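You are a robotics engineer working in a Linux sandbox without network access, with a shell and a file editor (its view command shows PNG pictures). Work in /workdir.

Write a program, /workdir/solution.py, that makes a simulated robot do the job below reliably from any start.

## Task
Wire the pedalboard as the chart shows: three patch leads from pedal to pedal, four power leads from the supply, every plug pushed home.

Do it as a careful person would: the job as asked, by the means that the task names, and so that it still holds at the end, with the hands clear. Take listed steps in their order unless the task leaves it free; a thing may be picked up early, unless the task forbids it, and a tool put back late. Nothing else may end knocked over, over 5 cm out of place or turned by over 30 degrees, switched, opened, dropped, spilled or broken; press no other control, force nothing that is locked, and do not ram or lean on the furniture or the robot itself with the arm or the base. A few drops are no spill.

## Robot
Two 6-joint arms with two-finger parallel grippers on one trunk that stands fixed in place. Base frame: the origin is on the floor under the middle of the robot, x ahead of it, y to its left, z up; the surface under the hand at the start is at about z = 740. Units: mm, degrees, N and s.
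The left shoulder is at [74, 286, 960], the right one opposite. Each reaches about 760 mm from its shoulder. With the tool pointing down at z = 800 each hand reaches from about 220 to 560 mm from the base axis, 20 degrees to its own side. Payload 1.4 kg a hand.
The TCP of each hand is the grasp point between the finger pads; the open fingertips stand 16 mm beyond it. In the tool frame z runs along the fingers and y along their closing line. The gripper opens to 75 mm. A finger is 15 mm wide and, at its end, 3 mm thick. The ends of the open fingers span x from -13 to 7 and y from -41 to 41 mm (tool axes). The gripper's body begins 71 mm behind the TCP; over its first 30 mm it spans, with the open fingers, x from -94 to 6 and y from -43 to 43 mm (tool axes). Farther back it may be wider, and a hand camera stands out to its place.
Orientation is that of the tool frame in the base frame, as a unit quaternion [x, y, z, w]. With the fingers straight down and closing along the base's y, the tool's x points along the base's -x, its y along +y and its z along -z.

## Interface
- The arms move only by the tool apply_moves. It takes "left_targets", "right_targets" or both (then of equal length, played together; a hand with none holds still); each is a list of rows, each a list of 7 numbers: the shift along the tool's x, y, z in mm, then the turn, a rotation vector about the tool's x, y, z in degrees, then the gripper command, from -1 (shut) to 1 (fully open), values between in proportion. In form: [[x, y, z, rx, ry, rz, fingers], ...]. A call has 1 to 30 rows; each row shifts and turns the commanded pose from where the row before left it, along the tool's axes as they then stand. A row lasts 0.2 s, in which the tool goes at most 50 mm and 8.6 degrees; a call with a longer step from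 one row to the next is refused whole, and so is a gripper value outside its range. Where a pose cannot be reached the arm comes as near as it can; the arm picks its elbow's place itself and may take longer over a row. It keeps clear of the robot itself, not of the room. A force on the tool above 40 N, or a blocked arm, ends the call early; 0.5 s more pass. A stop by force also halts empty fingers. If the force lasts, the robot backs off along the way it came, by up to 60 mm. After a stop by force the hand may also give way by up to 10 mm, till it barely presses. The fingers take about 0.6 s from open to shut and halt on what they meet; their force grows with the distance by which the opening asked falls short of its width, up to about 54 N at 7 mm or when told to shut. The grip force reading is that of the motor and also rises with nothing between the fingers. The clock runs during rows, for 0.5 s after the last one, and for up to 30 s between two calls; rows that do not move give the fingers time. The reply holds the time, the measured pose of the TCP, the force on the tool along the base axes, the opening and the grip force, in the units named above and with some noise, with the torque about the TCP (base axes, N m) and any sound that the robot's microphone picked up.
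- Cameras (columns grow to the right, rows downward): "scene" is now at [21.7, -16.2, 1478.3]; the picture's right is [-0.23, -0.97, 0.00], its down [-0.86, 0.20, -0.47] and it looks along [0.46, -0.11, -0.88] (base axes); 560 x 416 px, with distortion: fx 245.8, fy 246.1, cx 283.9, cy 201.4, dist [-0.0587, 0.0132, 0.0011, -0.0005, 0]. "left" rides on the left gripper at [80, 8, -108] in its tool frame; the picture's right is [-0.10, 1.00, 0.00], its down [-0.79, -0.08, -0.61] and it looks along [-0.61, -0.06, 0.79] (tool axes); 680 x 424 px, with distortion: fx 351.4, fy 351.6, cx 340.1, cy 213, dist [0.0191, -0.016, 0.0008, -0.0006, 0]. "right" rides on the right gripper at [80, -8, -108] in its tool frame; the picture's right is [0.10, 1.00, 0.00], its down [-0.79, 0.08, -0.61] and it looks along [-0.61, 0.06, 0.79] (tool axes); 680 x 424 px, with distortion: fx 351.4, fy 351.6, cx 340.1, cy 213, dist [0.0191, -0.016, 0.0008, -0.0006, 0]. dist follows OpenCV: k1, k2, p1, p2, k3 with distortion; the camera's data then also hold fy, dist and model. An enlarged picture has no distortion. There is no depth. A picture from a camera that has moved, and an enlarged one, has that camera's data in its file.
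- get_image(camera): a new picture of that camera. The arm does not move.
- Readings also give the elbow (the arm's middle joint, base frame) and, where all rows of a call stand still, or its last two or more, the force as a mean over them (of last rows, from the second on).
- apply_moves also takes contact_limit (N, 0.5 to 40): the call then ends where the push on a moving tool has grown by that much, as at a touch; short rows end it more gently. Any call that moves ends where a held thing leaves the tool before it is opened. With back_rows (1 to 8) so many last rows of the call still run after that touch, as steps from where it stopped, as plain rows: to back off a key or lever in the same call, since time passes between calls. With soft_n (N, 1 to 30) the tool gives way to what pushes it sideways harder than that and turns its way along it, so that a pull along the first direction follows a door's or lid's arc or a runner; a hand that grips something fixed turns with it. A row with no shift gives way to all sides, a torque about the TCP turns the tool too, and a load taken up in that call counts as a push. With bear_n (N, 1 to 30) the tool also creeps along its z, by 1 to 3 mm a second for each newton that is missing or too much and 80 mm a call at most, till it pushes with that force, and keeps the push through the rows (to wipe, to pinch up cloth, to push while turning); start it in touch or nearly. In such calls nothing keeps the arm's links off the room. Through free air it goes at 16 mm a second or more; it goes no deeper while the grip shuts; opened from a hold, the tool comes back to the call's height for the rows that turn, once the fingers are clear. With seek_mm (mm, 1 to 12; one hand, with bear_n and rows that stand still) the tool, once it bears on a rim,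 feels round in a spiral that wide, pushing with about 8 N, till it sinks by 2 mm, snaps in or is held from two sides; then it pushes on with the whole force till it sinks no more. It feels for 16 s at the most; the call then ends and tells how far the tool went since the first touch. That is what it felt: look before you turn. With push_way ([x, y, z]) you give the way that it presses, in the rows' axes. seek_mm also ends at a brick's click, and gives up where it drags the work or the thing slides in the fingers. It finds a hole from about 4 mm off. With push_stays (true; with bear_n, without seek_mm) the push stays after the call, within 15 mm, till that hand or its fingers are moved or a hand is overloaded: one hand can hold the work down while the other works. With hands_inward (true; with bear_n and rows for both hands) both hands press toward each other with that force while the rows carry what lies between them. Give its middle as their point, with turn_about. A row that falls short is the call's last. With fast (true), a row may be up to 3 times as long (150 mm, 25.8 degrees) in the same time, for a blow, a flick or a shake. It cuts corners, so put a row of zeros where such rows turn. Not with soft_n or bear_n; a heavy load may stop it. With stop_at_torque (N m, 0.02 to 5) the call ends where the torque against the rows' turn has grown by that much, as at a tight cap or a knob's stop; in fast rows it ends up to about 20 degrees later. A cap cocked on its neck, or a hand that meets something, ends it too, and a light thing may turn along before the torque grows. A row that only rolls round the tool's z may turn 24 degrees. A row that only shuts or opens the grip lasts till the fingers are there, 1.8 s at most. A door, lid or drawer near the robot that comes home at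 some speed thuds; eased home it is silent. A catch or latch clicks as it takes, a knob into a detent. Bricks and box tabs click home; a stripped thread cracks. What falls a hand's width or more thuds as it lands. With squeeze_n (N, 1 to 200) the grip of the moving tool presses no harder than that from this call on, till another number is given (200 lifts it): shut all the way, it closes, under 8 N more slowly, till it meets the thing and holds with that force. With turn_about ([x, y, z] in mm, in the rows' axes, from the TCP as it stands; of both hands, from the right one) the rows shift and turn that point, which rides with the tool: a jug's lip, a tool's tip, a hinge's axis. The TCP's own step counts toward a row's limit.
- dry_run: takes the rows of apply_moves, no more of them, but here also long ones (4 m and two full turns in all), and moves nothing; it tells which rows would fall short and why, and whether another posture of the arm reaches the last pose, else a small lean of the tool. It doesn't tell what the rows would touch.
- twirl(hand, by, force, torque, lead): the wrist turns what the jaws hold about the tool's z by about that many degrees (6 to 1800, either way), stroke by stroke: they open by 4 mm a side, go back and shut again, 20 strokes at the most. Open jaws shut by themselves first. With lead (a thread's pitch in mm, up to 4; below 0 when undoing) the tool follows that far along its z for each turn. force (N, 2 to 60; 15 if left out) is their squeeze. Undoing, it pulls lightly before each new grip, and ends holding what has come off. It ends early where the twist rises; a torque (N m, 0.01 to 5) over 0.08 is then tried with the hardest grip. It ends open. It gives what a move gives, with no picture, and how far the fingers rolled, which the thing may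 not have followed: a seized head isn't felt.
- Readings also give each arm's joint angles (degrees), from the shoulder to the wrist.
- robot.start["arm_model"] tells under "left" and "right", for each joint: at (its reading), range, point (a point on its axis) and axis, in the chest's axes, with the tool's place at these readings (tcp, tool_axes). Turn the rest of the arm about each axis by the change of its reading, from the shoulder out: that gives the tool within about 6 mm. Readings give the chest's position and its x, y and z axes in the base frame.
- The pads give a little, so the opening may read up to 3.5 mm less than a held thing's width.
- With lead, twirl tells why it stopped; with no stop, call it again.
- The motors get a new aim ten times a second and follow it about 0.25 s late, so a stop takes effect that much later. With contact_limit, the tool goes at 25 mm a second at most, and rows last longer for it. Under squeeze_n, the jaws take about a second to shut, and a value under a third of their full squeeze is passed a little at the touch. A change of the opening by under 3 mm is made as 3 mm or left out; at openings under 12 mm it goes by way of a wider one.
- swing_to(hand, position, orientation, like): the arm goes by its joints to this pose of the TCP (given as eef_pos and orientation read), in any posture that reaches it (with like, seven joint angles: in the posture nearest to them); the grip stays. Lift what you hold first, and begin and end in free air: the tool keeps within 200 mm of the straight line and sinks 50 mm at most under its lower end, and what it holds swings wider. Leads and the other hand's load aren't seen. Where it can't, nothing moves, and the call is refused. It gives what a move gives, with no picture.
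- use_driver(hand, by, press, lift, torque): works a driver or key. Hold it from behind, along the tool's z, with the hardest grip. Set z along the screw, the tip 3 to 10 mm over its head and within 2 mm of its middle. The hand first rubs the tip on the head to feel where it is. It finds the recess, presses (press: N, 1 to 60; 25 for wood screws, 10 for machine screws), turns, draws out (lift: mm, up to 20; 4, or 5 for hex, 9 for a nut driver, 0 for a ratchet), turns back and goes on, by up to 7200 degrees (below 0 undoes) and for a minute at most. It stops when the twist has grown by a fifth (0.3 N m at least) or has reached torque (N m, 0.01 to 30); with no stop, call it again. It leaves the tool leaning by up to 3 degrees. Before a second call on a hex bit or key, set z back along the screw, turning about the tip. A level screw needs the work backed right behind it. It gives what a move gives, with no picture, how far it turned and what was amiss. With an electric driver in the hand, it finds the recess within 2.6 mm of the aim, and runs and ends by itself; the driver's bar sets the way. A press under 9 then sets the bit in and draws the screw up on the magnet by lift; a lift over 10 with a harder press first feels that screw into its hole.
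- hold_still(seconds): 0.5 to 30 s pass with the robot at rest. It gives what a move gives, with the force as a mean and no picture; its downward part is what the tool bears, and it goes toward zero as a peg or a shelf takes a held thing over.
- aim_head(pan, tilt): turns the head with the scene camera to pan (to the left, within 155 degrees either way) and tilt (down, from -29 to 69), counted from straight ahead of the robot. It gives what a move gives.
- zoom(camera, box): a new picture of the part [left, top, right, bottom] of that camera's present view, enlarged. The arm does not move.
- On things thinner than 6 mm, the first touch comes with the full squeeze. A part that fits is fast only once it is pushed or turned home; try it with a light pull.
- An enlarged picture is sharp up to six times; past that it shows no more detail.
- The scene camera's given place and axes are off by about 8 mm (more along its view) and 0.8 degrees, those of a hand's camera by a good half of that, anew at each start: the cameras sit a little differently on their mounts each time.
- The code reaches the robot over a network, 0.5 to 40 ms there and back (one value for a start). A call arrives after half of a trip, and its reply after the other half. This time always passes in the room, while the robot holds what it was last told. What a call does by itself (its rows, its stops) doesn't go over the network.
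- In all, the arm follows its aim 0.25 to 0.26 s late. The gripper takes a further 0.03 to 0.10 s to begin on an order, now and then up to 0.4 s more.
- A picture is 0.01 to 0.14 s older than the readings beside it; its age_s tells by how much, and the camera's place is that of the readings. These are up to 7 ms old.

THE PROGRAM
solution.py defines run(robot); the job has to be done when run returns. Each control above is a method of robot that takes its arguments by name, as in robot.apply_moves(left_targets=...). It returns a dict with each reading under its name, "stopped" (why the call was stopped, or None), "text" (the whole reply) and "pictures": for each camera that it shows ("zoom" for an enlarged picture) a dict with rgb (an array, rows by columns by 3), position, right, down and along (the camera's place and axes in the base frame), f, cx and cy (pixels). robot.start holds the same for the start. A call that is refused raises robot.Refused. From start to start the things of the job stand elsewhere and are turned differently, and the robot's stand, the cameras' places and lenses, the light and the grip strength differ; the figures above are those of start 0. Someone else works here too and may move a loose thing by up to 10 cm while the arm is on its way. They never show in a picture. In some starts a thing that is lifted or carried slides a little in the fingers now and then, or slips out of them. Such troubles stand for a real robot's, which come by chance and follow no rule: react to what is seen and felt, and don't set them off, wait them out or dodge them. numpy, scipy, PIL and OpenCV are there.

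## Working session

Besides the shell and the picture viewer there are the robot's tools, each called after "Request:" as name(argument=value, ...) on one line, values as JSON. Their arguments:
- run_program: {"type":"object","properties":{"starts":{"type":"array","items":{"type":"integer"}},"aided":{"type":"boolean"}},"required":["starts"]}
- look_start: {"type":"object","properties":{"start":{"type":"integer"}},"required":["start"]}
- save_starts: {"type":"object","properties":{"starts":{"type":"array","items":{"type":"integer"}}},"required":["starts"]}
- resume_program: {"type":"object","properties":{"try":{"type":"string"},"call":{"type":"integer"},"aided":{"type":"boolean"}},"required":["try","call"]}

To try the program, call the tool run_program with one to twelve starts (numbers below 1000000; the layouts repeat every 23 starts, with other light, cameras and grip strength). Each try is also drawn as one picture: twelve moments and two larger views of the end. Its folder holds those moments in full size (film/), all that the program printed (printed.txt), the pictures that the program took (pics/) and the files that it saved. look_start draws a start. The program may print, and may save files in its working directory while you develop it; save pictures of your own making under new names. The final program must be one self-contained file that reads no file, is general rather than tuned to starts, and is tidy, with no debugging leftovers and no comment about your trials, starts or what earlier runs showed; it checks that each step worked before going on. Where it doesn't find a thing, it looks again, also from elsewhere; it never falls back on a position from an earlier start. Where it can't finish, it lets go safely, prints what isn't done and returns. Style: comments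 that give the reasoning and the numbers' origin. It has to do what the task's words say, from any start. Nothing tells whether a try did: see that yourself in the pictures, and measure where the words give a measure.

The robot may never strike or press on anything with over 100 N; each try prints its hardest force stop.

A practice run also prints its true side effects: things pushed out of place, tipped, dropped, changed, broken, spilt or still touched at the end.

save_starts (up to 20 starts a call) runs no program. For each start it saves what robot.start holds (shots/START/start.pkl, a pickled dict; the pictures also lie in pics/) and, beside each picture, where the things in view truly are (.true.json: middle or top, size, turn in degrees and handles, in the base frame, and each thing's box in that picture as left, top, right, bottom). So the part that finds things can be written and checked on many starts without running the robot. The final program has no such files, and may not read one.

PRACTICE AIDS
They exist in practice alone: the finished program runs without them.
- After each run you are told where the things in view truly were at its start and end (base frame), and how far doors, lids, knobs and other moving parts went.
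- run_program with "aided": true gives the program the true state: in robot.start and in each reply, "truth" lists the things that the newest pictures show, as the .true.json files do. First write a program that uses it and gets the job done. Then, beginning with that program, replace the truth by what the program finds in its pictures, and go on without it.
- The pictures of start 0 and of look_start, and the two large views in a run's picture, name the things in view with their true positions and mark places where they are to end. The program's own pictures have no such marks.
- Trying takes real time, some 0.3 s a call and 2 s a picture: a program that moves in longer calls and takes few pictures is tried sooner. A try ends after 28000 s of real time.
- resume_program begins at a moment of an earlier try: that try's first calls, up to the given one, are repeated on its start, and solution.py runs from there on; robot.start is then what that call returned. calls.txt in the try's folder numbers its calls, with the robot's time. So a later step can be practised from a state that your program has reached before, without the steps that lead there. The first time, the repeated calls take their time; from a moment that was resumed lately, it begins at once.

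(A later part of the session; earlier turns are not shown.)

```bash
cd /workdir/dev; cat p3.py
```

```text
# ---------------------------------------------------------------------------------------------
# Choosing what to do next. Costs are rough marks for risk: 0 is a plain case, 10 a poor one.

NEVER = 1000.
CARRY = 45.         # the TCP's height while it carries: the plug passes 25 mm over those in their sockets
HOVER = 45.         # from this high over a grasp the hand camera sees the whole plug past the fingers
STAGE = -72.        # the TCP's x where a plug comes down before its socket
# Ways to take a plug, each as (skew, lean, tilt): turned against it (the closing fingers set it
# straight), leaning away from the board or, below 0, from the robot's plate, and more upright,
# which lifts the camera over that plate.
STYLES = np.array([(skew, 0, tilt) for skew in (0, -8, 8, -16, 16) for tilt in (30, 20)]
                  + [(0, lean, tilt) for lean in (-25, -15, 15, 25) for tilt in (30, 20)]
                  + [(-27, 0, 30), (27, 0, 30), (0, 0, 0), (0, 0, -20), (0, -20, 0), (0, 0, 45)], float)

Style = namedtuple('Style', 'skew lean tilt lift')            # skew is near 180 to take a plug backwards
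Grasp = namedtuple('Grasp', 'arm kind style aside')           # the hand comes down and goes up so far aside
Step = namedtuple('Step', 'cost lead plug grasp socket way')  # to a socket by a way, or laid down at its end


def pads_on(kind, middle, heading):
    return middle + towards(heading) * (kind.body / 2 - kind.grip)


def opening_for(kind, skew):
    """5.5 mm to spare on each side, and more where the pads stand slantwise."""
    return kind.width + 11 + 15 * np.abs(np.sin(skew * RAD))


def grip_pose(kind, middle, heading, skew=0., lean=0., tilt=30., lift=0.):
    """The tool's pose that takes a plug. The fingers' lowest corner, 16.5 mm under the TCP, goes down
    to 0.7 mm over the plug's underside. Tilted by 30 degrees the pads' middle is 6.5 mm ahead of
    the TCP; at 20 degrees the fingers overhang more and have to stay farther from the pedal."""
    turned = heading + skew
    roll = -lean * np.sign(np.sin(turned * RAD))
    ahead, height = np.interp(tilt, (-20, 20, 30, 45), (0, 8, 6.5, 9)), 17.2 - kind.width / 2 - ramp(tilt, 30, 45) + lift
    dip = (opening_for(kind, skew) / 2 - 2) * np.abs(np.sin(lean * RAD))      # a leaning hand's lower finger
    over = apply(about(EZ, turned) @ about(EX, roll), np.multiply.outer(height, EZ) - np.multiply.outer(ahead, EX))
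    return pads_on(kind, middle, heading) + over + np.multiply.outer(dip, EZ), posture(turned, tilt, roll)


def hand_outline(opening):
    """Points on the outside of the fingers, the gripper's body and the camera, in the tool's frame.
    A finger is a blade that grows forward (-x) and thicker from its tip."""
    points = [corners(np.linspace(front, 5.5, 2 + int((5.5 - front) / 12)), (-opening / 2 - thick, opening / 2 + thick), (z,))
              for z, front, thick in ((16, -6, 3), (8, -13, 5), (0, -20, 6.5), (-10, -30, 8), (-20, -41, 12),
                                      (-30, -51, 16), (-42, -70, 21), (-52, -75, 25))]
    points += [corners((-75, -35, 6), (-43, 0, 43), (-60, -85)), corners((65, 95), (-24, 24), (-103, -130))]
    return np.concatenate(points)


def socket_costs(arm, socket):
    """The cost of putting a plug into this socket, for each of the STYLES that it may be held in.
    A nearly straight elbow can't push well, and a push needs room in the wrist's range. Beyond
    the middle of the board an arm leaves the other one no way to hold the board."""
    kind, costs = TAKES[socket], np.full(len(STYLES), NEVER)
    for tilt in (30., 20.) if kind is PATCH else (30.,):      # a power plug is too short for 20 degrees
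        home, R = grip_pose(kind, np.array([-kind.body / 2, SOCKETS[socket], 0]), 0., tilt=tilt)
        q, margin = arm.solve(np.array([(STAGE, SOCKETS[socket], CARRY), home - (kind.pin + 9) * EX, home + 6 * EX]), R)
        if margin.min() > 2:
            costs[STYLES[:, 2] == tilt] = 8 * ramp(q[2, 2], 50, 10) + 2 * ramp(margin.min(), 12, 2)
    return costs + (arm.side * SOCKETS[socket] < 0) * (2.5 if kind is PATCH else 5)


def hits_board(p, R, opening, seated):
    """Whether the hand comes within 3 mm of the board's plate, pedals, knobs or plugs in their sockets."""
    x, y, z = np.moveaxis(p[..., None, :] + hand_outline(opening) @ back(R), -1, 0)
    hit = (x > -11) & (np.abs(y) < 318) & (z < -15)
    hit |= (np.abs(y) < 296) & (((x > -3) & (z < 25)) | ((x > 24) & (z < 46) & (np.abs(y) > 92)))
    for socket in seated:
        kind = TAKES[socket]
        hit |= (x > -kind.body - kind.relief - 8) & (np.abs(y - SOCKETS[socket]) < 11) & (z < 10)
    return hit.any(-1)


class Planner:
    """Weighs the possible steps on the table as one look shows it."""

    def __init__(self, job, eye, plan, leads):
        self.eye, self.plan, self.leads, self.known_spots = eye, plan, leads, {}
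        self.arms, self.seated, self.misses, self.tries = arms, seated, _, _ = job.arms, job.seated, job.misses, job.tries
        self.reach = {(arm, socket): socket_costs(arm, socket) for arm in arms for socket in TAKES if socket not in seated}
        # A finished lead is stiff enough to stand out from its sockets as an arch, 40 mm over the
        # table and at most 170 mm far. It is what shows of its colour there besides the loose leads.
        masks = {colour: ramp(mask, .45, .8) for colour, mask in plan.masks.items()}
        arches = np.zeros(plan.rgb.shape[:2], np.float32)
        for colour in {line.colour for line in CHART if set(line[1:]) <= set(seated)}:
            arch = masks[colour] * (np.abs(plan.places - (-95, 0, 0))[..., :2] < (75, 280)).all(-1)
            for lead in (lead for lead in leads if lead.colour == colour):
                plan.draw(arch, lead.course, 0, 11)
                for plug in lead.plugs:
                    plan.draw(arch, np.array([root(KIND[colour], plug), plug.middle + 8 * towards(plug.heading)]), 0, 19)
            arches = np.maximum(arches, arch)
        overhead = plan.read(cv2.blur(arches, (3, 3)), eye.drop(plan.places * [1, 1, 0], plan.HEIGHT))
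        self.room = np.minimum(cv2.distanceTransform(np.uint8(overhead < .5), cv2.DIST_L2, 5), 100)
        self.cables = np.max(list(masks.values()), 0) * (1 - cv2.dilate(arches, np.ones((3, 3))))
        self.bodies = cv2.morphologyEx(self.cables, cv2.MORPH_OPEN, cv2.getStructuringElement(cv2.MORPH_ELLIPSE, (8, 8)))
        for lead in leads:        # bare metal has the table's grey, so the pins are drawn in
            kind = KIND[lead.colour]
            for plug in lead.plugs:
                plan.draw(self.bodies, plug.middle + np.outer([kind.body / 2 + 4, kind.body / 2 + kind.pin - 2], towards(plug.heading)), .6, 5)

    def under_arch(self, middle, heading):
        """1 if a plug that lies so, or the fingers round it, would hook an arch when lifted; 0 if surely not."""
        X = middle[..., None, :] + np.array([[-14], [0], [14]]) * towards(heading)[..., None, :]
        return ramp(self.plan.read(self.room, X).min(-1), 24, 6)

    def clutter(self, kind, middle, heading):
        """How much of where the two fingers come down is taken by cables, and by plugs."""
        spots = corners(np.linspace(-11, 11, 8) + kind.body / 2 - kind.grip, np.linspace(2.5, 9.5, 4) + kind.width / 2, (0,))
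        X = middle[..., None, None, :] + np.array([spots, spots * [1, -1, 1]]) @ back(about(EZ, heading))[..., None, :, :]
        return [self.plan.read(image, X).mean(-1).max(-1) for image in (self.cables, self.bodies)]

    def grasp_costs(self, arm, kind, middle, heading, backwards=False, seated=None):
        """For plugs that lie so, the cost of each of the STYLES, and the arm's posture in it."""
        middle = middle * [1, 1, 0] + (TABLE + kind.width / 2) * EZ
        p, R = grip_pose(kind, middle[:, None], heading[:, None], *(STYLES + [180 * backwards, 0, 0]).T)
        q, margin = arm.solve(p, R)
        margin = np.minimum.reduce([margin] + [arm.solve(p + (z - p[..., 2:]) * EZ, R, q)[1] for z in (10, CARRY)])
        blocked = (margin < 1.5) | hits_board(p, R, kind.width + 12, self.seated if seated is None else seated)
        cables, bodies = self.clutter(kind, middle, heading)
        cost = ((6 * cables + 25 * bodies + 3 * self.under_arch(pads_on(kind, middle, heading), heading))[:, None]
                + np.abs(STYLES - STYLES[0]) @ [.12, .12, .04] + ramp(margin, 10, 0) + 2 * ramp(q[..., 2], 35, 5))
        return np.where(blocked, NEVER, cost), q

    def grasps(self, kind, plug, sockets=(None,), backwards=False):
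        """Each arm's best way to take this plug for each of these sockets: (cost, grasp, socket, posture)."""
        found = []
        # A patch plug is tall enough to be taken above a cable beside it.
        lift = 2.5 if kind is PATCH and self.clutter(kind, plug.middle, plug.heading)[0] > .08 else 0.
        failed = [arm for arm, where in self.misses if norm(where - pads_on(kind, *plug[:2])) < 12]
        for arm in self.arms:
            (costs,), (q,) = self.grasp_costs(arm, kind, plug.middle[None], np.array([plug.heading]), backwards)
            # Something lies over a plug that shows badly; and what has failed may fail again.
            costs += 15 * max(.95 - plug.score, 0) + 2 * (len(failed) + failed.count(arm))
            for socket in sockets:
                total = costs + self.reach.get((arm, socket), 0) + 6 * self.tries.count(socket)
                i = total.argmin()
                if total[i] < NEVER:
                    style = Style(*STYLES[i] + [180 * backwards, 0, 0], lift)
                    cost, aside = self.way_in(arm, kind, plug, style)
                    found.append((total[i] + cost, Grasp(arm, kind, style, aside), socket, q[i]))
        return found

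    def way_in(self, arm, kind, plug, style):
        """Where the hand comes down, seen from the plug, and what that costs. To a plug under an
        arch it slides in from the side, and the fingers push the arch out of the way."""
        pads = pads_on(kind, plug.middle, plug.heading)
        if not self.under_arch(pads, plug.heading):
            return 0, np.zeros(3)
        aside = np.multiply.outer(np.arange(0, 61, 10), towards(np.arange(0., 360, 30))).reshape(-1, 3)
        p, R = grip_pose(kind, plug.middle, plug.heading, *style)
        blocked = (arm.solve(p + aside + 7 * EZ, R)[1] < 1) | hits_board(p + aside + 7 * EZ, R, kind.width + 12, self.seated)
        costs = norm(aside) / 25 + 12 * self.under_arch(pads + aside, plug.heading) + NEVER * blocked
        return costs.min(), aside[costs.argmin()]

    def finishing_costs(self, colour, first, middle, heading):
        """The cost of bringing a lead's last plug, lying so, to its socket. It has to turn in from
        the side of that socket, or the cable would cross itself in a tight loop."""
        second, costs = partner(first), np.full(len(middle), NEVER)
        for arm in self.arms:
            if self.reach[arm, second].min() < NEVER:
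                cost = self.grasp_costs(arm, KIND[colour], middle, heading, seated=[*self.seated, first])[0]
                costs = np.minimum(costs, (cost + self.reach[arm, second]).min(1))
        return costs + np.where(onward(first) * wrap(heading) < -20, NEVER, 0)

    def riding(self, first, middle, heading):
        """1 if the cable comes to such a plug over an arch so close by that the plug hangs nose down."""
        way = bearing(middle - outlet(first))
        return self.under_arch(middle - 25 * towards(heading) - 20 * towards(way), way)

    @staticmethod
    def dragging(colour, plug, other, socket, style):
        """Ways to a socket for a patch plug, whose lead is too stiff to hang: straight there; or
        along the board, so that the rest trails towards the second socket; or first away from the
        board, which draws the rest into the open. With them, how each leaves the other plug, and its risk."""
        kind, length, s = KIND[colour], CABLE[colour], onward(socket)
        start, end = np.array([min(plug.middle[0], STAGE), plug.middle[1], CARRY]), np.array([STAGE, SOCKETS[socket], CARRY])
        ways = np.array([[start, (2 * start + end) / 3, (start + 2 * end) / 3, end]]
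                        + [[start, end + s * ahead * EY, end - s * beyond * EY, end]
                           for ahead, beyond in ((0, 70), (110, 0), (110, 60), (190, 70))]
                        + [[start, end - s * beyond * EY - 110 * EX, end - s * beyond * EY, end] for beyond in (0, 90)])
        headings = wrap(plug.heading + style.skew) * np.array([1, .7, .4, 0])
        poses = posture(headings, style.tilt, -style.lean * np.sign(headings[0]) * np.array([1, .5, 0, 0]))
        # The other plug is drawn along as by a string, and at the end the cable's stiffness swings it
        # out. That of the short leads leaves it within 24 degrees of the socket's axis, turned by 38 at most.
        place, heading = np.tile(root(kind, other) * [1, 1, 0], (len(ways), 1)), np.full(len(ways), other.heading)
        anchor, nearest = outlet(socket), length
        hands = [(hand * [1, 1, 0] - 10 * EX, 70) for i in range(3) for hand in np.linspace(ways[:, i], ways[:, i + 1], 20)]
        hands += [(hand, 36) for hand in np.linspace(hands[-1][0], anchor, 10)]
        for hand, height in hands:
            nearest = np.minimum(nearest, norm(place - hand))
            drawn = np.maximum(norm(place - hand) - .97 * np.sqrt(length ** 2 - height ** 2), 0)
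            way = bearing(place - hand)
            place = place - towards(way) * drawn[:, None]
            heading = heading + wrap(way - heading) * (1 - np.exp(-drawn / 25))
        limp = ramp(length, 150, 300)
        place = anchor + towards(180 + np.clip(wrap(bearing(place - anchor) - 180), -24 - 56 * limp, 24 + 56 * limp)) * norm(place - anchor)[:, None]
        heading = 180 + np.clip(wrap(heading - 180), -38 - 100 * limp, 38 + 100 * limp)
        # A slack cable lies anyhow. A stiff one that is pushed swings far out, and sweeps the table.
        risk = 3 * limp * ramp(norm(place - anchor) / length, .85, .55) + (9 - 6 * limp) * ramp(nearest / length, .65, .35)
        return ways, poses, place + towards(heading) * (kind.body / 2 + kind.relief - 2), heading, risk

    @staticmethod
    def hanging(colour, plug, other, socket, style):
        """Ways to a socket for a power plug. Its lead is lifted until it hangs clear of the arches,
        which draws it out from under them, and is let down in front of them. The other plug hangs
        65 mm behind the hand and touches the table when the hand is about as high as the cable is
        long. A brisk way sideways then tips it over, pin away from the socket."""
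        kind, length, s = KIND[colour], CABLE[colour], onward(socket)
        x, along, top = corners((-80, -105, -130), length * np.array([.15, .3, .45, .6]), (length + 50, length + 10)).T
        over, end = np.c_[x, SOCKETS[socket] + s * along, top], np.array([STAGE, SOCKETS[socket], CARRY])
        start, touch = np.r_[plug.middle[:2], CARRY + 15], over * [1, 1, 0] + length * EZ
        tipped = touch + np.outer(STAGE - x, EX) / 4 - [0, 65 * s, 55]
        ways = np.stack(np.broadcast_arrays(start, np.c_[0 * x + min(start[0], -90), 0 * x + start[1], top], over, touch, tipped, end), 1)
        headings = wrap(plug.heading + style.skew) * np.array([1, .4, 0, 0, 0, 0])
        # So high up the wrist reaches only with the hand more nearly level.
        poses = posture(headings, np.array([style.tilt, 60, 60, 52, 47, style.tilt]), -style.lean * np.sign(headings[0]) * np.eye(6)[0])
        chord = (over - 65 * EX - 15 * s * EY - outlet(socket)) * [1, 1, 0]
        share = np.minimum(norm(chord) / length, .9)
        heading = bearing(chord) - s * 190 * (1 - share)       # the slack bows out, away from the board
        place = outlet(socket) + towards(bearing(chord)) * (share * length)[:, None]
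        risk = 3 * ramp(share, .75, .5) + 4 * (top < length + 30)
        return ways, poses, place + towards(heading) * (kind.body / 2 + kind.relief - 2), heading, risk

    def starts(self, lead):
        """Steps that put a first plug of this loose lead in, weighed with the second to follow."""
        steps, kind = [], KIND[lead.colour]
        travel = self.dragging if kind is PATCH else self.hanging
        sockets = [socket for line in CHART if line.colour == lead.colour and not set(line) & set(self.seated) for socket in line[1:]]
        # Leads with no plug beyond the reach of the arches to come should go first. So should the
        # one nearest the table's edge, before the stiff cable of another can push it over.
        wait = 4 * max(ramp(np.hypot(plug.middle[0] / 170, plug.middle[1] / 290), .9, 1.1) for plug in lead.plugs)
        if kind is PATCH:
            wait += 6 * ramp(max(lead.course[:, 0].mean() - other.course[:, 0].mean()
                                 for other in self.leads if KIND[other.colour] is PATCH), 10, 40)
        for plug in lead.plugs:
            other = next((p for p in lead.plugs if p is not plug), plug)
            for cost, grasp, socket, _ in self.grasps(kind, plug, sockets):
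                start = plug._replace(middle=plug.middle + grasp.aside)
                ways, poses, middle, heading, risk = travel(lead.colour, start, other, socket, grasp.style)
                # The other plug may lie 10 mm and 15 degrees off the forecast; at the worst it has to be laid anew.
                then = [self.finishing_costs(lead.colour, socket, middle - 10 * EX, heading + off) for off in (-15, 15)]
                total = (cost + wait + risk + 10 * (other is plug) + norm(np.diff(ways[..., :2], axis=1)).sum(1) / 150
                         + np.minimum(then, 8).mean(0) + 5 * self.under_arch(middle, heading) + 2 * self.riding(socket, middle, heading)
                         + 10 * self.plan.read(self.plan.off_table, middle) + NEVER * (grasp.arm.solve(ways, poses)[1].min(1) < 1))
                i = total.argmin()
                steps.append(Step(total[i], lead, plug, grasp, socket, list(zip(ways[i], poses))))
                dbg.forecast[id(steps[-1].way)] = i, ways[i, 2, :2], middle[i, :2], wrap(heading[i])  #DBG
        return steps

    def finishes(self, lead):
        """Steps that put the last plug of this lead in."""
        return [Step(cost, lead, plug, grasp, socket, [(np.array([STAGE, SOCKETS[socket], CARRY]), posture(0., grasp.style.tilt))])
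                for plug in lead.plugs if onward(lead.socket) * plug.heading > -20
                for cost, grasp, socket, _ in self.grasps(KIND[lead.colour], plug, [partner(lead.socket)])]

    def spots(self, colour, socket):
        """Places and headings for the last plug of a lead, on the curve that its cable takes by itself
        towards the second socket; and what it would cost to go on from there."""
        if socket not in self.known_spots:
            kind, s = KIND[colour], onward(socket)
            off, share, bend = corners(np.arange(20, 71, 10), (.75, .85, .93), (10, 25, 40)).T
            heading = s * (180 - off - bend)
            middle = (outlet(socket) + towards(s * (180 - off)) * (share * CABLE[colour])[:, None]
                      + towards(heading) * (kind.body / 2 + kind.relief))
            # Once it is let go the cable straightens out; that of a short lead also pushes the plug back.
            sprung = self.finishing_costs(colour, socket, middle - 18 * EX, heading + s * .7 * bend)
            cost = ((self.finishing_costs(colour, socket, middle, heading) + np.minimum(sprung, 16)) / 2 + 3 * self.riding(socket, middle, heading)
                    + 4 * ramp(CABLE[colour], 300, 150) * (ramp(off + bend, 60, 100) + ramp(share, .9, .7)))
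            self.known_spots[socket] = middle, heading, np.where(cost < NEVER / 3, cost, NEVER)
        return map(np.copy, self.known_spots[socket])

    def shifts(self, lead, plug, seated=None, behind=0.):
        """Steps that only lay this plug where it can be taken better, holding it or, so far behind
        the usual place, its cable. They cost the more, the more of them have been in vain."""
        kind = KIND[lead.colour]
        held = kind._replace(grip=kind.grip + behind)
        if lead.socket:
            middle, heading, then = self.spots(lead.colour, lead.socket)
            turn = heading % 360 - plug.heading % 360
        else:
            x, dy, turn = corners(np.arange(-200, -60, 25), np.arange(-90, 91, 30), (-40, 0, 40)).T
            middle, heading = np.c_[x, np.clip(plug.middle[1] + dy, -300, 300), 0 * x], plug.heading + turn
            then = np.min([self.grasp_costs(arm, kind, middle, heading, seated=seated)[0].min(1) for arm in self.arms], 0)
            # A cable is better drawn than pushed, which might shove its other end off the table.
            far = max(lead.course[[0, -1]], key=lambda end: norm(end - plug.middle))[:2]
            then += np.abs(turn) / 40 + np.maximum(norm(plug.middle[:2] - far) - norm(middle[:, :2] - far), 0) / 15
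        middle[:, 2] = TABLE + kind.width / 2
        cables, bodies = (self.plan.read(cv2.blur(image, (21, 21)), middle) for image in (self.cables, self.bodies))
        way = norm((middle - plug.middle)[:, :2])
        then += (10 * cables + 20 * bodies + 30 * self.under_arch(middle, heading) + 20 * self.plan.read(self.plan.off_table, middle)
                 + way / 150 + NEVER * (way + np.abs(turn) < 25 + behind / 3) + 2 * self.tries.count(lead.colour))
        steps = []
        for cost, grasp, _, q0 in self.grasps(held, plug) + self.grasps(held, plug, backwards=True):
            start = np.r_[plug.middle[:2], middle[0, 2]]
            p, R = grip_pose(held, start, plug.heading, *grasp.style)
            p, R = middle + about(EZ, turn) @ (p - start), about(EZ, turn) @ R
            q, margin = grasp.arm.solve(p, R)
            margin = np.minimum(margin, grasp.arm.solve(p + (CARRY - p[:, 2:]) * EZ, R, q)[1])
            blocked = (margin < 2) | (np.abs(grasp.arm.turn(q0, q) - turn) > 90) | hits_board(p, R, kind.width + 12, self.seated)
            total = cost + 5 + then + np.where(blocked, NEVER, 0)
            i = total.argmin()
            steps.append(Step(total[i], lead, plug, grasp, None, [(p[i], R[i])]))
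        return steps

    def tugs(self, lead):
        """Steps that take this lead by its cable, to draw an end that is hidden or out of reach into
        the open. What is beyond the fingers counts as one long, straight plug."""
        kind, steps = KIND[lead.colour], []
        for course in (lead.course,) if lead.socket else (lead.course, lead.course[::-1]):
            plain = (self.plan.read(self.plan.ridges[lead.colour], course) > .4) & (self.plan.read(self.plan.off_table, course) < .4)
            for i in [i for i in range(len(course) - 5, len(course) // 3, -5) if plain[i - 3:i + 4].all()][:5]:
                heading, behind = bearing(course[i + 3] - course[i - 3]), 3 * (len(course) - i) + kind.relief + kind.body - kind.grip
                end = Plug(course[i] + towards(heading) * (behind + kind.grip - kind.body / 2), heading, 1.)
                steps += [step._replace(cost=step.cost + 3 + behind / 30) for step in self.shifts(lead, end, behind=behind)]
        return steps

    def steps(self):
        """All steps that may come next, the best first."""
        def best():
            return min([step.cost for step in steps], default=NEVER)

        patches = [socket for socket, kind in TAKES.items() if kind is PATCH]
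        begun = [lead for lead in self.leads if lead.socket]
        loose = [lead for lead in self.leads if not lead.socket]
        due = [lead for lead in loose if KIND[lead.colour] is (POWER if set(patches) <= set(self.seated) else PATCH)]
        steps = []
        if not self.seated:       # a power lead whose plugs both lie close under the patch sockets must come out first
            for lead in (lead for lead in loose if KIND[lead.colour] is POWER):
                middle, heading, _ = map(np.array, zip(*lead.plugs))
                if min(self.grasp_costs(arm, POWER, middle, heading, seated=patches)[0].min() for arm in self.arms) == NEVER:
                    steps += [step._replace(cost=step.cost - 50) for plug in lead.plugs for step in self.shifts(lead, plug, patches)]
        for lead in begun:
            steps += self.finishes(lead)
            if best() > 5:
                steps += [step for plug in lead.plugs for step in self.shifts(lead, plug)]
            if best() > 15:
                steps += self.tugs(lead)
        if best() > 20:       # two leads half in at once would tangle, so that costs much more
            steps += [step._replace(cost=step.cost + 25 * len(begun)) for lead in due for step in self.starts(lead)]
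        if best() > 20:       # move a plug that is due, or one that crowds it
            wanted = [plug for lead in begun or due for plug in lead.plugs]
            steps += [step._replace(cost=step.cost + 10) for lead in loose for plug in lead.plugs
                      if any(norm(plug.middle - other.middle) < 40 for other in wanted) for step in self.shifts(lead, plug)]
        if best() > 25 and not begun:
            steps += [step._replace(cost=step.cost + 10) for lead in due for step in self.tugs(lead)]
        return sorted((step for step in steps if step.cost < NEVER / 2), key=lambda step: step.cost)


def partner(socket):
    line, = (line for line in CHART if socket in line)
    return line.left if socket == line.right else line.right


def outlet(socket):
    """Where the cable leaves the plug in this socket."""
    return np.array([-TAKES[socket].body - TAKES[socket].relief, SOCKETS[socket], 0])


def onward(socket):
    """1 if this socket's partner is to the left of it, else -1."""
    return np.sign(SOCKETS[partner(socket)] - SOCKETS[socket])
```

```bash
cd /workdir/dev; sed -n 1,330p p4.py
```

```text
# ---------------------------------------------------------------------------------------------
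# Doing it.

HOME = 2.2      # a plug that is home measures as standing out by 0.5 mm, give or take 0.6
STEEP = 14.     # a plug that is taken more steeply than this leaves the hand camera too low at the socket


class Board:
    """The board's frame: where it stood in the base frame when first seen, and how it has slid since."""

    def __init__(self):
        self.origin, self.axes = np.zeros(3), np.eye(3)
        self.shift, self.turn = np.zeros(3), np.eye(3)

    def from_base(self, p, R):
        return ((p - self.origin) @ self.axes - self.shift) @ self.turn, self.turn.T @ self.axes.T @ R


class Hold(namedtuple('Hold', 'kind middle axes')):
    """A held plug, in the tool's frame."""

    def aligned(self):
        """The pin's tip in the tool's frame, and the tool's axes that point the pin into the board."""
        along = self.axes[:, 0]
        return self.middle + along * (self.kind.body / 2 + self.kind.pin), rotm(np.cross(posture(0.) @ along, EX)) @ posture(0.)


def body_corners(kind, middle, axes, spare):
    l, w = kind.body / 2 + spare, kind.width / 2 + spare / 2
    return middle + corners((-l, l), (-w, w), (-w, w)) @ axes.T


class Push:
    """A held plug at its socket's mouth, and the pushes that take it in. They are level, since a side
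    force jams the pin. Each eases off again, for the robot takes a lasting one for a blocked arm."""
    DOWN = np.array([-.2, 0, -1])       # the way the other hand presses: down, and a little against the push

    def __init__(self, arm, hold, mouth):
        self.arm, self.kind, self.mouth = arm, hold.kind, mouth
        self.tip, self.R = hold.aligned()
        self.lag, self.snaps, self.bracing = arm.aim - arm.q, arm.snaps, None

    def depth(self):
        p, R = self.arm.pose(pushing=True)
        return (p + R @ self.tip - self.mouth)[0]

    def snapped(self):
        return self.arm.snaps > self.snaps

    def press(self, ahead, *forces):
        """Aims so far ahead of where the pin is, and with these forces in turn. Gives the way made.
        A firm push wiggles the plug by 2 degrees and 2.5 N, which saves a third of the force."""
        arm, before, aims, others = self.arm, self.depth(), [], None
        target = self.mouth + (before + ahead) * EX
        q = arm.solve(target - self.R @ self.tip, self.R, arm.q)[0]
        for i, force in enumerate(forces):
            y, z, _ = towards(90. * i) * (force == max(forces) >= 9)
            R = rotm([0, 2 * z * RAD, 2 * y * RAD]) @ self.R
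            wiggle = arm.solve(target - R @ self.tip, R, q)[0] - q
            wiggle /= max(np.abs(wiggle).max() / 6, 1)        # a nearly straight elbow would swing far
            aims.append(q + self.lag + wiggle + arm.give(q, self.mouth, [force, 2.5 * y, 2.5 * z]))
        if self.bracing:
            q, give = self.bracing        # past 20 degrees of give the robot would take the joint for blocked
            others = [q + give * np.clip(force - 2, 0, 20 / np.abs(give).max()) for force in forces]
        try:
            arm.send(aims, others)
        except Miss:      # the robot has stopped the push, which leaves the plug where it is
            pass
        p, Q = arm.pose(pushing=True)  #DBG
        dbg.log('    F', max(forces), p + Q @ self.tip - self.mouth, rotv(Q @ self.R.T) / RAD, *([arm.other.pose(True)[0] - arm.other.model(self.bracing[0])[0]] if self.bracing else []))  #DBG
        return self.depth() - before

    def enter(self):
        """Light pushes; whether the pin has found the hole. A patch plug slides in by 11 mm freely. A
        power plug stalls at 3.5 mm, which is within the error of its measured place, but then gives
        way by some 1.5 mm under 7.5 N, as it does not on the rim."""
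        for _ in range(5):
            if self.press(5, 1.5, 1.5) < 2.5:
                break
        gain = self.press(5, 4.5, 4.5) + self.press(5, 7.5, 7.5, 7.5, 3)
        return self.snapped() or (self.depth() > 8 if self.kind is PATCH else self.depth() + 2 * gain > 3.5) or self.holds()

    def holds(self):
        """A pull of about 2 N; whether the pin stays in. If not, it ends clear of the mouth."""
        before = self.depth()
        self.press(-14, 0, 0, 0)
        return self.depth() > before - 5

    def brace(self):
        """Sets the other hand's fingertips on the supply's bare top, as near this socket as leaves both
        hands room. Of the poses that it can reach it takes the one in which its wrist gives least."""
        helper, y = self.arm.other, self.mouth[1]
        point = np.array([45, np.clip(y + 190 * helper.side, -48, 48), TOP])
        inward, tilt, lean = corners(np.arange(0, 51, 10), np.arange(5, 56, 10), np.arange(0, 41, 10)).T
        R = posture(-helper.side * inward, tilt, -helper.side * lean)
        p = point - R @ [5, 0, 16]
        over = p + [0, 30 * helper.side, 50]
        q, margin = helper.solve(p, R)
        margin = np.minimum(margin, helper.solve(over, R, q)[1])
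        hand = p[:, None] + hand_outline(0) @ back(R)
        apart = np.where(hand[..., 2] > 55, helper.side * (hand[..., 1] - y), NEVER).min(1)     # the pushing hand takes 43
        give = helper.give(q, point, self.DOWN)
        cost = (np.abs(give).max(1) + lean / 40 + 2 * ramp(q[:, 2], 45, 15) + ramp(margin, 15, 3) + ramp(apart, 80, 58)
                + NEVER * ((margin < 3) | (apart < 58) | hits_board(p + 5 * EZ, R, 0, ())))
        i = cost.argmin()
        dbg.log('  brace', point[1], inward[i], tilt[i], lean[i], 'give', np.abs(give[i]).max(), 'apart', apart[i], 'q', q[i], cost[i])  #DBG
        if cost[i] < NEVER:
            helper.width = 0
            helper.go((over[i], R[i]), (p[i] + 8 * EZ, R[i]), swing=True)
            self.bracing = q[i], give[i]

    def drive(self, most):
        """Harder and harder, up to this force, until the plug snaps home; whether it has.

        Left to itself the board slides from 19 N on in its middle and from 13 N at its ends, where
        it turns about the far end; the plugs take 12 to 25 N. So the other hand holds the board
        down. It can't if this arm has reached across to its side."""
        y = self.mouth[1]
        if not self.snapped() and self.arm.side * y > 0:
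            self.brace()
        if not self.bracing:
            most = np.interp(abs(y), (0, 140, 280), (15.5, 12, 9))
        force = min(10.5, most)
        for _ in range(12):
            # If the plug seems to be past home, the board or the fingers have slid; a new grip does better.
            if self.snapped() or self.depth() > self.kind.pin + (5 if force < 21 else 0) or force > most:
                break
            if self.press(5, force - 4, *[force] * 8, .6 * force, 3) < 2.5 and not self.snapped():
                force += np.clip(most - force, .1, 2.5)
        if self.snapped():        # that is some 2 mm short of home
            force = min(force, 18)
            self.press(3, force - 4, *[force] * 5, .6 * force, 3)
        self.press(0, 1.5, 0, 0)
        dbg.log('  pushed', y, self.snapped(), force, self.depth())  #DBG
        return self.snapped()


class Job:
    def __init__(self, robot):
        self.robot, self.board = robot, Board()
        self.arms = left, right = [Arm(robot, self.board, name) for name in ('left', 'right')]
        left.other, right.other = right, left
        self.seated = {}      # socket: how far its plug still stands out; 0 is home
        self.snapped = set()  # the sockets in which a plug was heard to snap
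        self.misses = []      # (arm, place of its pads) of the steps that failed
        self.tries = []       # since the last plug went in: the sockets missed, and the colours laid anew
        self.leads = []       # the leads with a loose end, as last seen
        self.head = None      # the scene camera's whole view, in the board's frame

    # Getting to know the board and the arms.

    def park(self, arm):
        """Beside the shoulder, out of the scene camera's view of the table."""
        arm.go(self.board.from_base(np.array([170., 480 * arm.side, 1000]), posture(30. * arm.side)), swing=True)

    def scene(self, X):
        return View(self.robot.zoom(camera='scene', box=self.head.box(X))).at(self.head.p, self.head.R)

    def locate_board(self):
        for pan, tilt in ((0, 62), (0, 55), (15, 60), (-15, 60)):
            self.robot.aim_head(pan=pan, tilt=tilt)
            given = View(self.robot.get_image(camera='scene'))
            origin, axes, share = find_board(given)
            self.head = given.at((given.p - origin) @ axes, axes.T @ given.R)
            seen, marks, _ = resect(self.scene(corners((-10, 130), (-300, 300), (TABLE, 30))), 8, 1, (32, 10, 3))
            dbg.log('board', share, marks)  #DBG
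            if marks >= 12:
                self.head = given.at(seen.p, seen.R)
                axes = given.R @ seen.R.T
                self.board.origin = np.r_[(given.p - axes @ seen.p)[:2], SOCKET_HEIGHT]
                self.board.axes = about(EZ, bearing(axes[:, 0]))
                return
        raise Miss('the pedalboard was not found')

    def calibrate(self, arm):
        """Looks at the board with the wrist turned different ways, which tells the errors apart."""
        pictures, good = [], 0
        for x, y, z, heading, tilt in ((-40, 140, 150, 0, 10), (-120, 200, 70, -55, 25), (-50, 120, 50, 0, 25),
                                       (-170, 120, 30, 0, 3), (-130, 60, 70, 55, 25), (-150, 140, 60, 0, 35), (-90, 220, 110, -25, 20),
                                       (-90, 40, 110, 25, 20), (-100, 140, 80, 0, 30)):
            pose = np.array([x, y * arm.side, z], float), posture(heading * arm.side, tilt)
            if arm.solve(*pose)[1] < 8:
                continue
            arm.go(pose, swing=True)
            good += arm.look()[1] is not None
            pictures.append(arm.wide)
            if good >= 4 and len(pictures) >= 5 and arm.learn_fingertips(pictures):
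                break
        self.park(arm)
        if good < 2:
            raise Miss(f'the {arm.name} hand camera did not see the board')

    def follow_board(self, shift, turn):
        turn = about(EZ, turn)
        self.board.shift, self.board.turn = self.board.shift + self.board.turn @ shift, self.board.turn @ turn
        self.head = self.head.at((self.head.p - shift) @ turn, turn.T @ self.head.R)

    def watch(self, xs=(-310, 16)):
        """Two enlarged halves of the table from the head. If the board has moved, its frame follows."""
        for attempt in range(4):
            views = [self.scene(corners(xs, ys, (TABLE, TOP))) for ys in ((-420, 12), (-12, 420))]
            slid = board_shift(views, 8)
            dbg.log('slid', slid)  #DBG
            if slid:
                if norm(slid[0]) + 4 * abs(slid[1]) > 1:       # 1 degree is 4 mm at the outer sockets
                    self.follow_board(*slid)
                return [view.at(self.head.p, self.head.R) for view in views]
            if attempt:       # it has been moved far: back to the paint
                given = View(self.robot.get_image(camera='scene'))
                origin, axes, _ = find_board(given)
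                origin, axes = (origin - given.p) @ given.R @ self.head.R.T + self.head.p, self.head.R @ given.R.T @ axes
                self.follow_board(origin * [1, 1, 0], bearing(axes[:, 0]))
            slid = board_shift([self.scene(corners((-40, 160), (-330, 330), (TABLE, 30)))], 28)
            if slid:
                self.follow_board(*slid)
        raise Miss('the pedalboard is out of sight')

    def outlooks(self):
        """Views of the table: from the head; from there with the ground beside the board; from each hand."""
        yield self.watch()
        yield self.watch((-340, 90))
        x, z, tilt = corners((-200, -160, -120, -80), (120, 80), (0, 15)).T
        for y, heading in ((170, 0), (40, 30), (260, -30)):
            for arm in self.arms:
                p, R = np.c_[x, 0 * x + y * arm.side, z], posture(heading * arm.side, tilt)
                for i in np.flatnonzero(arm.solve(p, R)[1] > 5)[:1]:
                    arm.width = 75
                    arm.go((p[i], R[i]), swing=True)
                    view = arm.look()[0]
                    self.park(arm)
                    yield [view]

    def survey(self, views):
        """The table as these views show it: its plan, and the leads that still have a loose end."""
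        plan = Plan(views, np.array([-330, -430]), np.array([90, 430]))
        leads = [lead for colour in KIND for lead in self.find_leads(plan, views[0], colour)]
        dbg.survey(self, plan, leads, views)  #DBG
        return plan, leads

    def find_leads(self, plan, eye, colour):
        kind, found, leads, taken = KIND[colour], [], [], []
        lines = [line[1:] for line in CHART if line.colour == colour and not set(line[1:]) <= set(self.seated)]
        loose, whole = sum(not set(line) & set(self.seated) for line in lines), int(CABLE[colour] / 3)
        in_sockets = [eye.drop(np.array([-kind.body / 2, SOCKETS[socket], 0]), plan.HEIGHT) for socket in self.seated]
        plugs = [plug for plug in (plan.plugs(colour) if lines else ()) if all(norm(plug.middle - place) > 12 for place in in_sockets)]
        # A plug that an arch has come to cross is still where it was while half of it shows there.
        plugs += [old._replace(score=.9) for lead in self.leads if lines and lead.colour == colour for old in lead.plugs
                  if plan.filled(colour, old) > .5 and all(norm(old.middle - plug.middle) > kind.body / 2 for plug in plugs)]
        # A lead with an end hidden is still a lead, but only for want of a whole one.
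        for socket in (socket for line in lines for socket in line if socket in self.seated):
            steps = plan.follow(colour, eye.drop(outlet(socket) + 2 * EX, plan.HEIGHT), 180., CABLE[colour] + 45)
            found += [(*plan.join(steps, colour, plug), socket, [plug]) for plug in plugs] + [(49.9, plan.course(steps[:whole]), socket, [])]
        for i, plug in enumerate(plugs):
            steps = plan.follow(colour, root(kind, plug), plug.heading + 180, CABLE[colour] + 45)
            found += [(*plan.join(steps, colour, other), None, [plug, other]) for other in plugs[i + 1:]]
            found.append((40 + 30 * (1.2 - plug.score), plan.course(steps[:whole]), None, [plug]))
        for cost, course, socket, ends in sorted(found, key=lambda lead: lead[0]):
            if cost < 50 and (socket or loose) and not any(end is other for end in [*ends, socket] if end for other in taken):
                leads.append(Lead(colour, ends, socket, course))
                dbg.log(' lead', colour, socket, round(cost), [(p.middle[:2].round(), round(p.heading), round(p.score, 2)) for p in ends])  #DBG
                taken += [*ends, socket]
                loose -= socket is None
        return leads

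    # Taking a plug and laying it down.

    def measure(self, arm, kind, middle, axes, spread, turn):
        """The edge fit of a plug that lies or sits near this pose; also the camera's view."""
        p, R = arm.pose()
        view = arm.in_room(arm.zoom((body_corners(kind, middle, axes, 7) - p) @ R))
        return *fit_plug(view, kind, middle, axes, spread, turn), view

    def take(self, colour, plug, grasp, eye):
        """Takes a plug, or its cable, that was seen so from `eye`."""
        arm, kind = grasp.arm, grasp.kind
        by_cable, pads = kind.grip > kind.body, pads_on(kind, *plug[:2])
        p, R = grip_pose(kind, np.r_[plug.middle[:2], TABLE + kind.width / 2], plug.heading, *grasp.style)
        arm.width = opening_for(kind, grasp.style.skew)
        arm.go((np.r_[p[:2], 70], R), (p + (HOVER + max(14 * grasp.aside.any(), 30 * by_cable)) * EZ, R), swing=True)
        view = arm.look()[0]
        plan = Plan([view], pads - 120, pads + 120)
        if not by_cable:
            return self.close_on(grasp, *self.find_plug(arm, colour, plug, eye, view, plan))
        # The cable may ride on the arches. It is where the two cameras' lines of sight meet.
        side, z, _ = corners(np.arange(-8, 9), np.arange(TABLE + 2, 16, 2), (0,)).T
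        X = eye.drop(pads + np.outer((-8, 0, 8), towards(plug.heading)), z[:, None]) + np.outer(side, towards(plug.heading + 90))[:, None]
        shown = plan.read(plan.ridges[colour], view.drop(X, plan.HEIGHT)).mean(1)
        i = np.argmax(shown - np.abs(side) / 30 - z / 300)
        dbg.log('  cable', side[i], z[i], shown[i])  #DBG
        if shown[i] < .3:
            raise Miss('its cable no longer lies where it was seen')
        middle = X[i, 1] + plug.middle - pads
        return self.close_on(grasp, np.r_[middle[:2], max(z[i] - 3, TABLE + kind.width / 2)], about(EZ, plug.heading))

    def find_plug(self, arm, colour, plug, eye, view, plan):
        """A plug's middle and axes, as the hand camera shows them."""
        def shows(middle):
            return plan.read(cv2.blur(plan.masks[colour], (11, 11)), view.drop(middle, plan.HEIGHT))

        def fitted(guess, axes):
            middle, turned, strength, _ = self.measure(arm, kind, guess, axes, (3, 1.5, 5), (12, 6, 5))
            dbg.log('  hover', (middle - guess) @ axes, 'z', middle[2] - lying, [pitch_of(axes), pitch_of(turned)], rotv(axes.T @ turned) / RAD, strength)  #DBG
            if strength < 1.3 or norm(view.drop(middle, guess[2]) - guess) > 7:      # weak edges, or those of something else
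                middle, turned, strength = guess, axes, min(strength, 1.3)
            elif middle[2] - lying < 2.5 and pitch_of(turned) < STEEP:      # the fit is least sure of its distance
                middle = view.drop(middle, np.clip(middle[2], lying - .7, lying))
            # Seen end on a plug has few edges, and they are the more easily matched by chance.
            return strength - .012 * max(pitch_of(turned), 0), middle, turned

        kind = KIND[colour]
        lying = TABLE + kind.width / 2
        flat = np.r_[plug.middle[:2], lying]
        near = [other for other in plan.plugs(colour, plug.heading + np.arange(-20., 21, 10)) if norm(other.middle - plug.middle) < 25]
        dbg.hover(plan, plug, near)  #DBG
        guesses = [flat] if shows(flat) > .3 or near else []
        if near:      # in this slanting view a plug's outline seems 4 mm farther off than its body is
            nearer = 4 * towards(heading_of(arm.pose()[1]))
            seen = view.drop(min((other.middle - nearer for other in near), key=lambda at: norm(at - plug.middle)), lying)
            guesses = [seen] if norm(seen - flat) < 4 else [flat, seen]
        fits = [fitted(guess, about(EZ, plug.heading)) for guess in guesses]
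        if not any(fit[0] > 1.8 for fit in fits):
            # Its cable may hold it up: nose on the table, or all of it in the air.
            for height, pitch in ((4, 18), (9, 34), (19, 30), (29, 25)):
                ends = np.outer((1, -1), towards(plug.heading)) * kind.body / 2
                front, rear = eye.drop(flat + ends, lying + height + np.array([-1, 1]) * np.sin(pitch * RAD) * kind.body / 2)
                if shows((front + rear) / 2) > .45:
                    fits.append(fitted((front + rear) / 2, about(EZ, bearing(front - rear)) @ about(EY, pitch)))
        if not fits:
            raise Miss('it no longer lies where it was seen')
```

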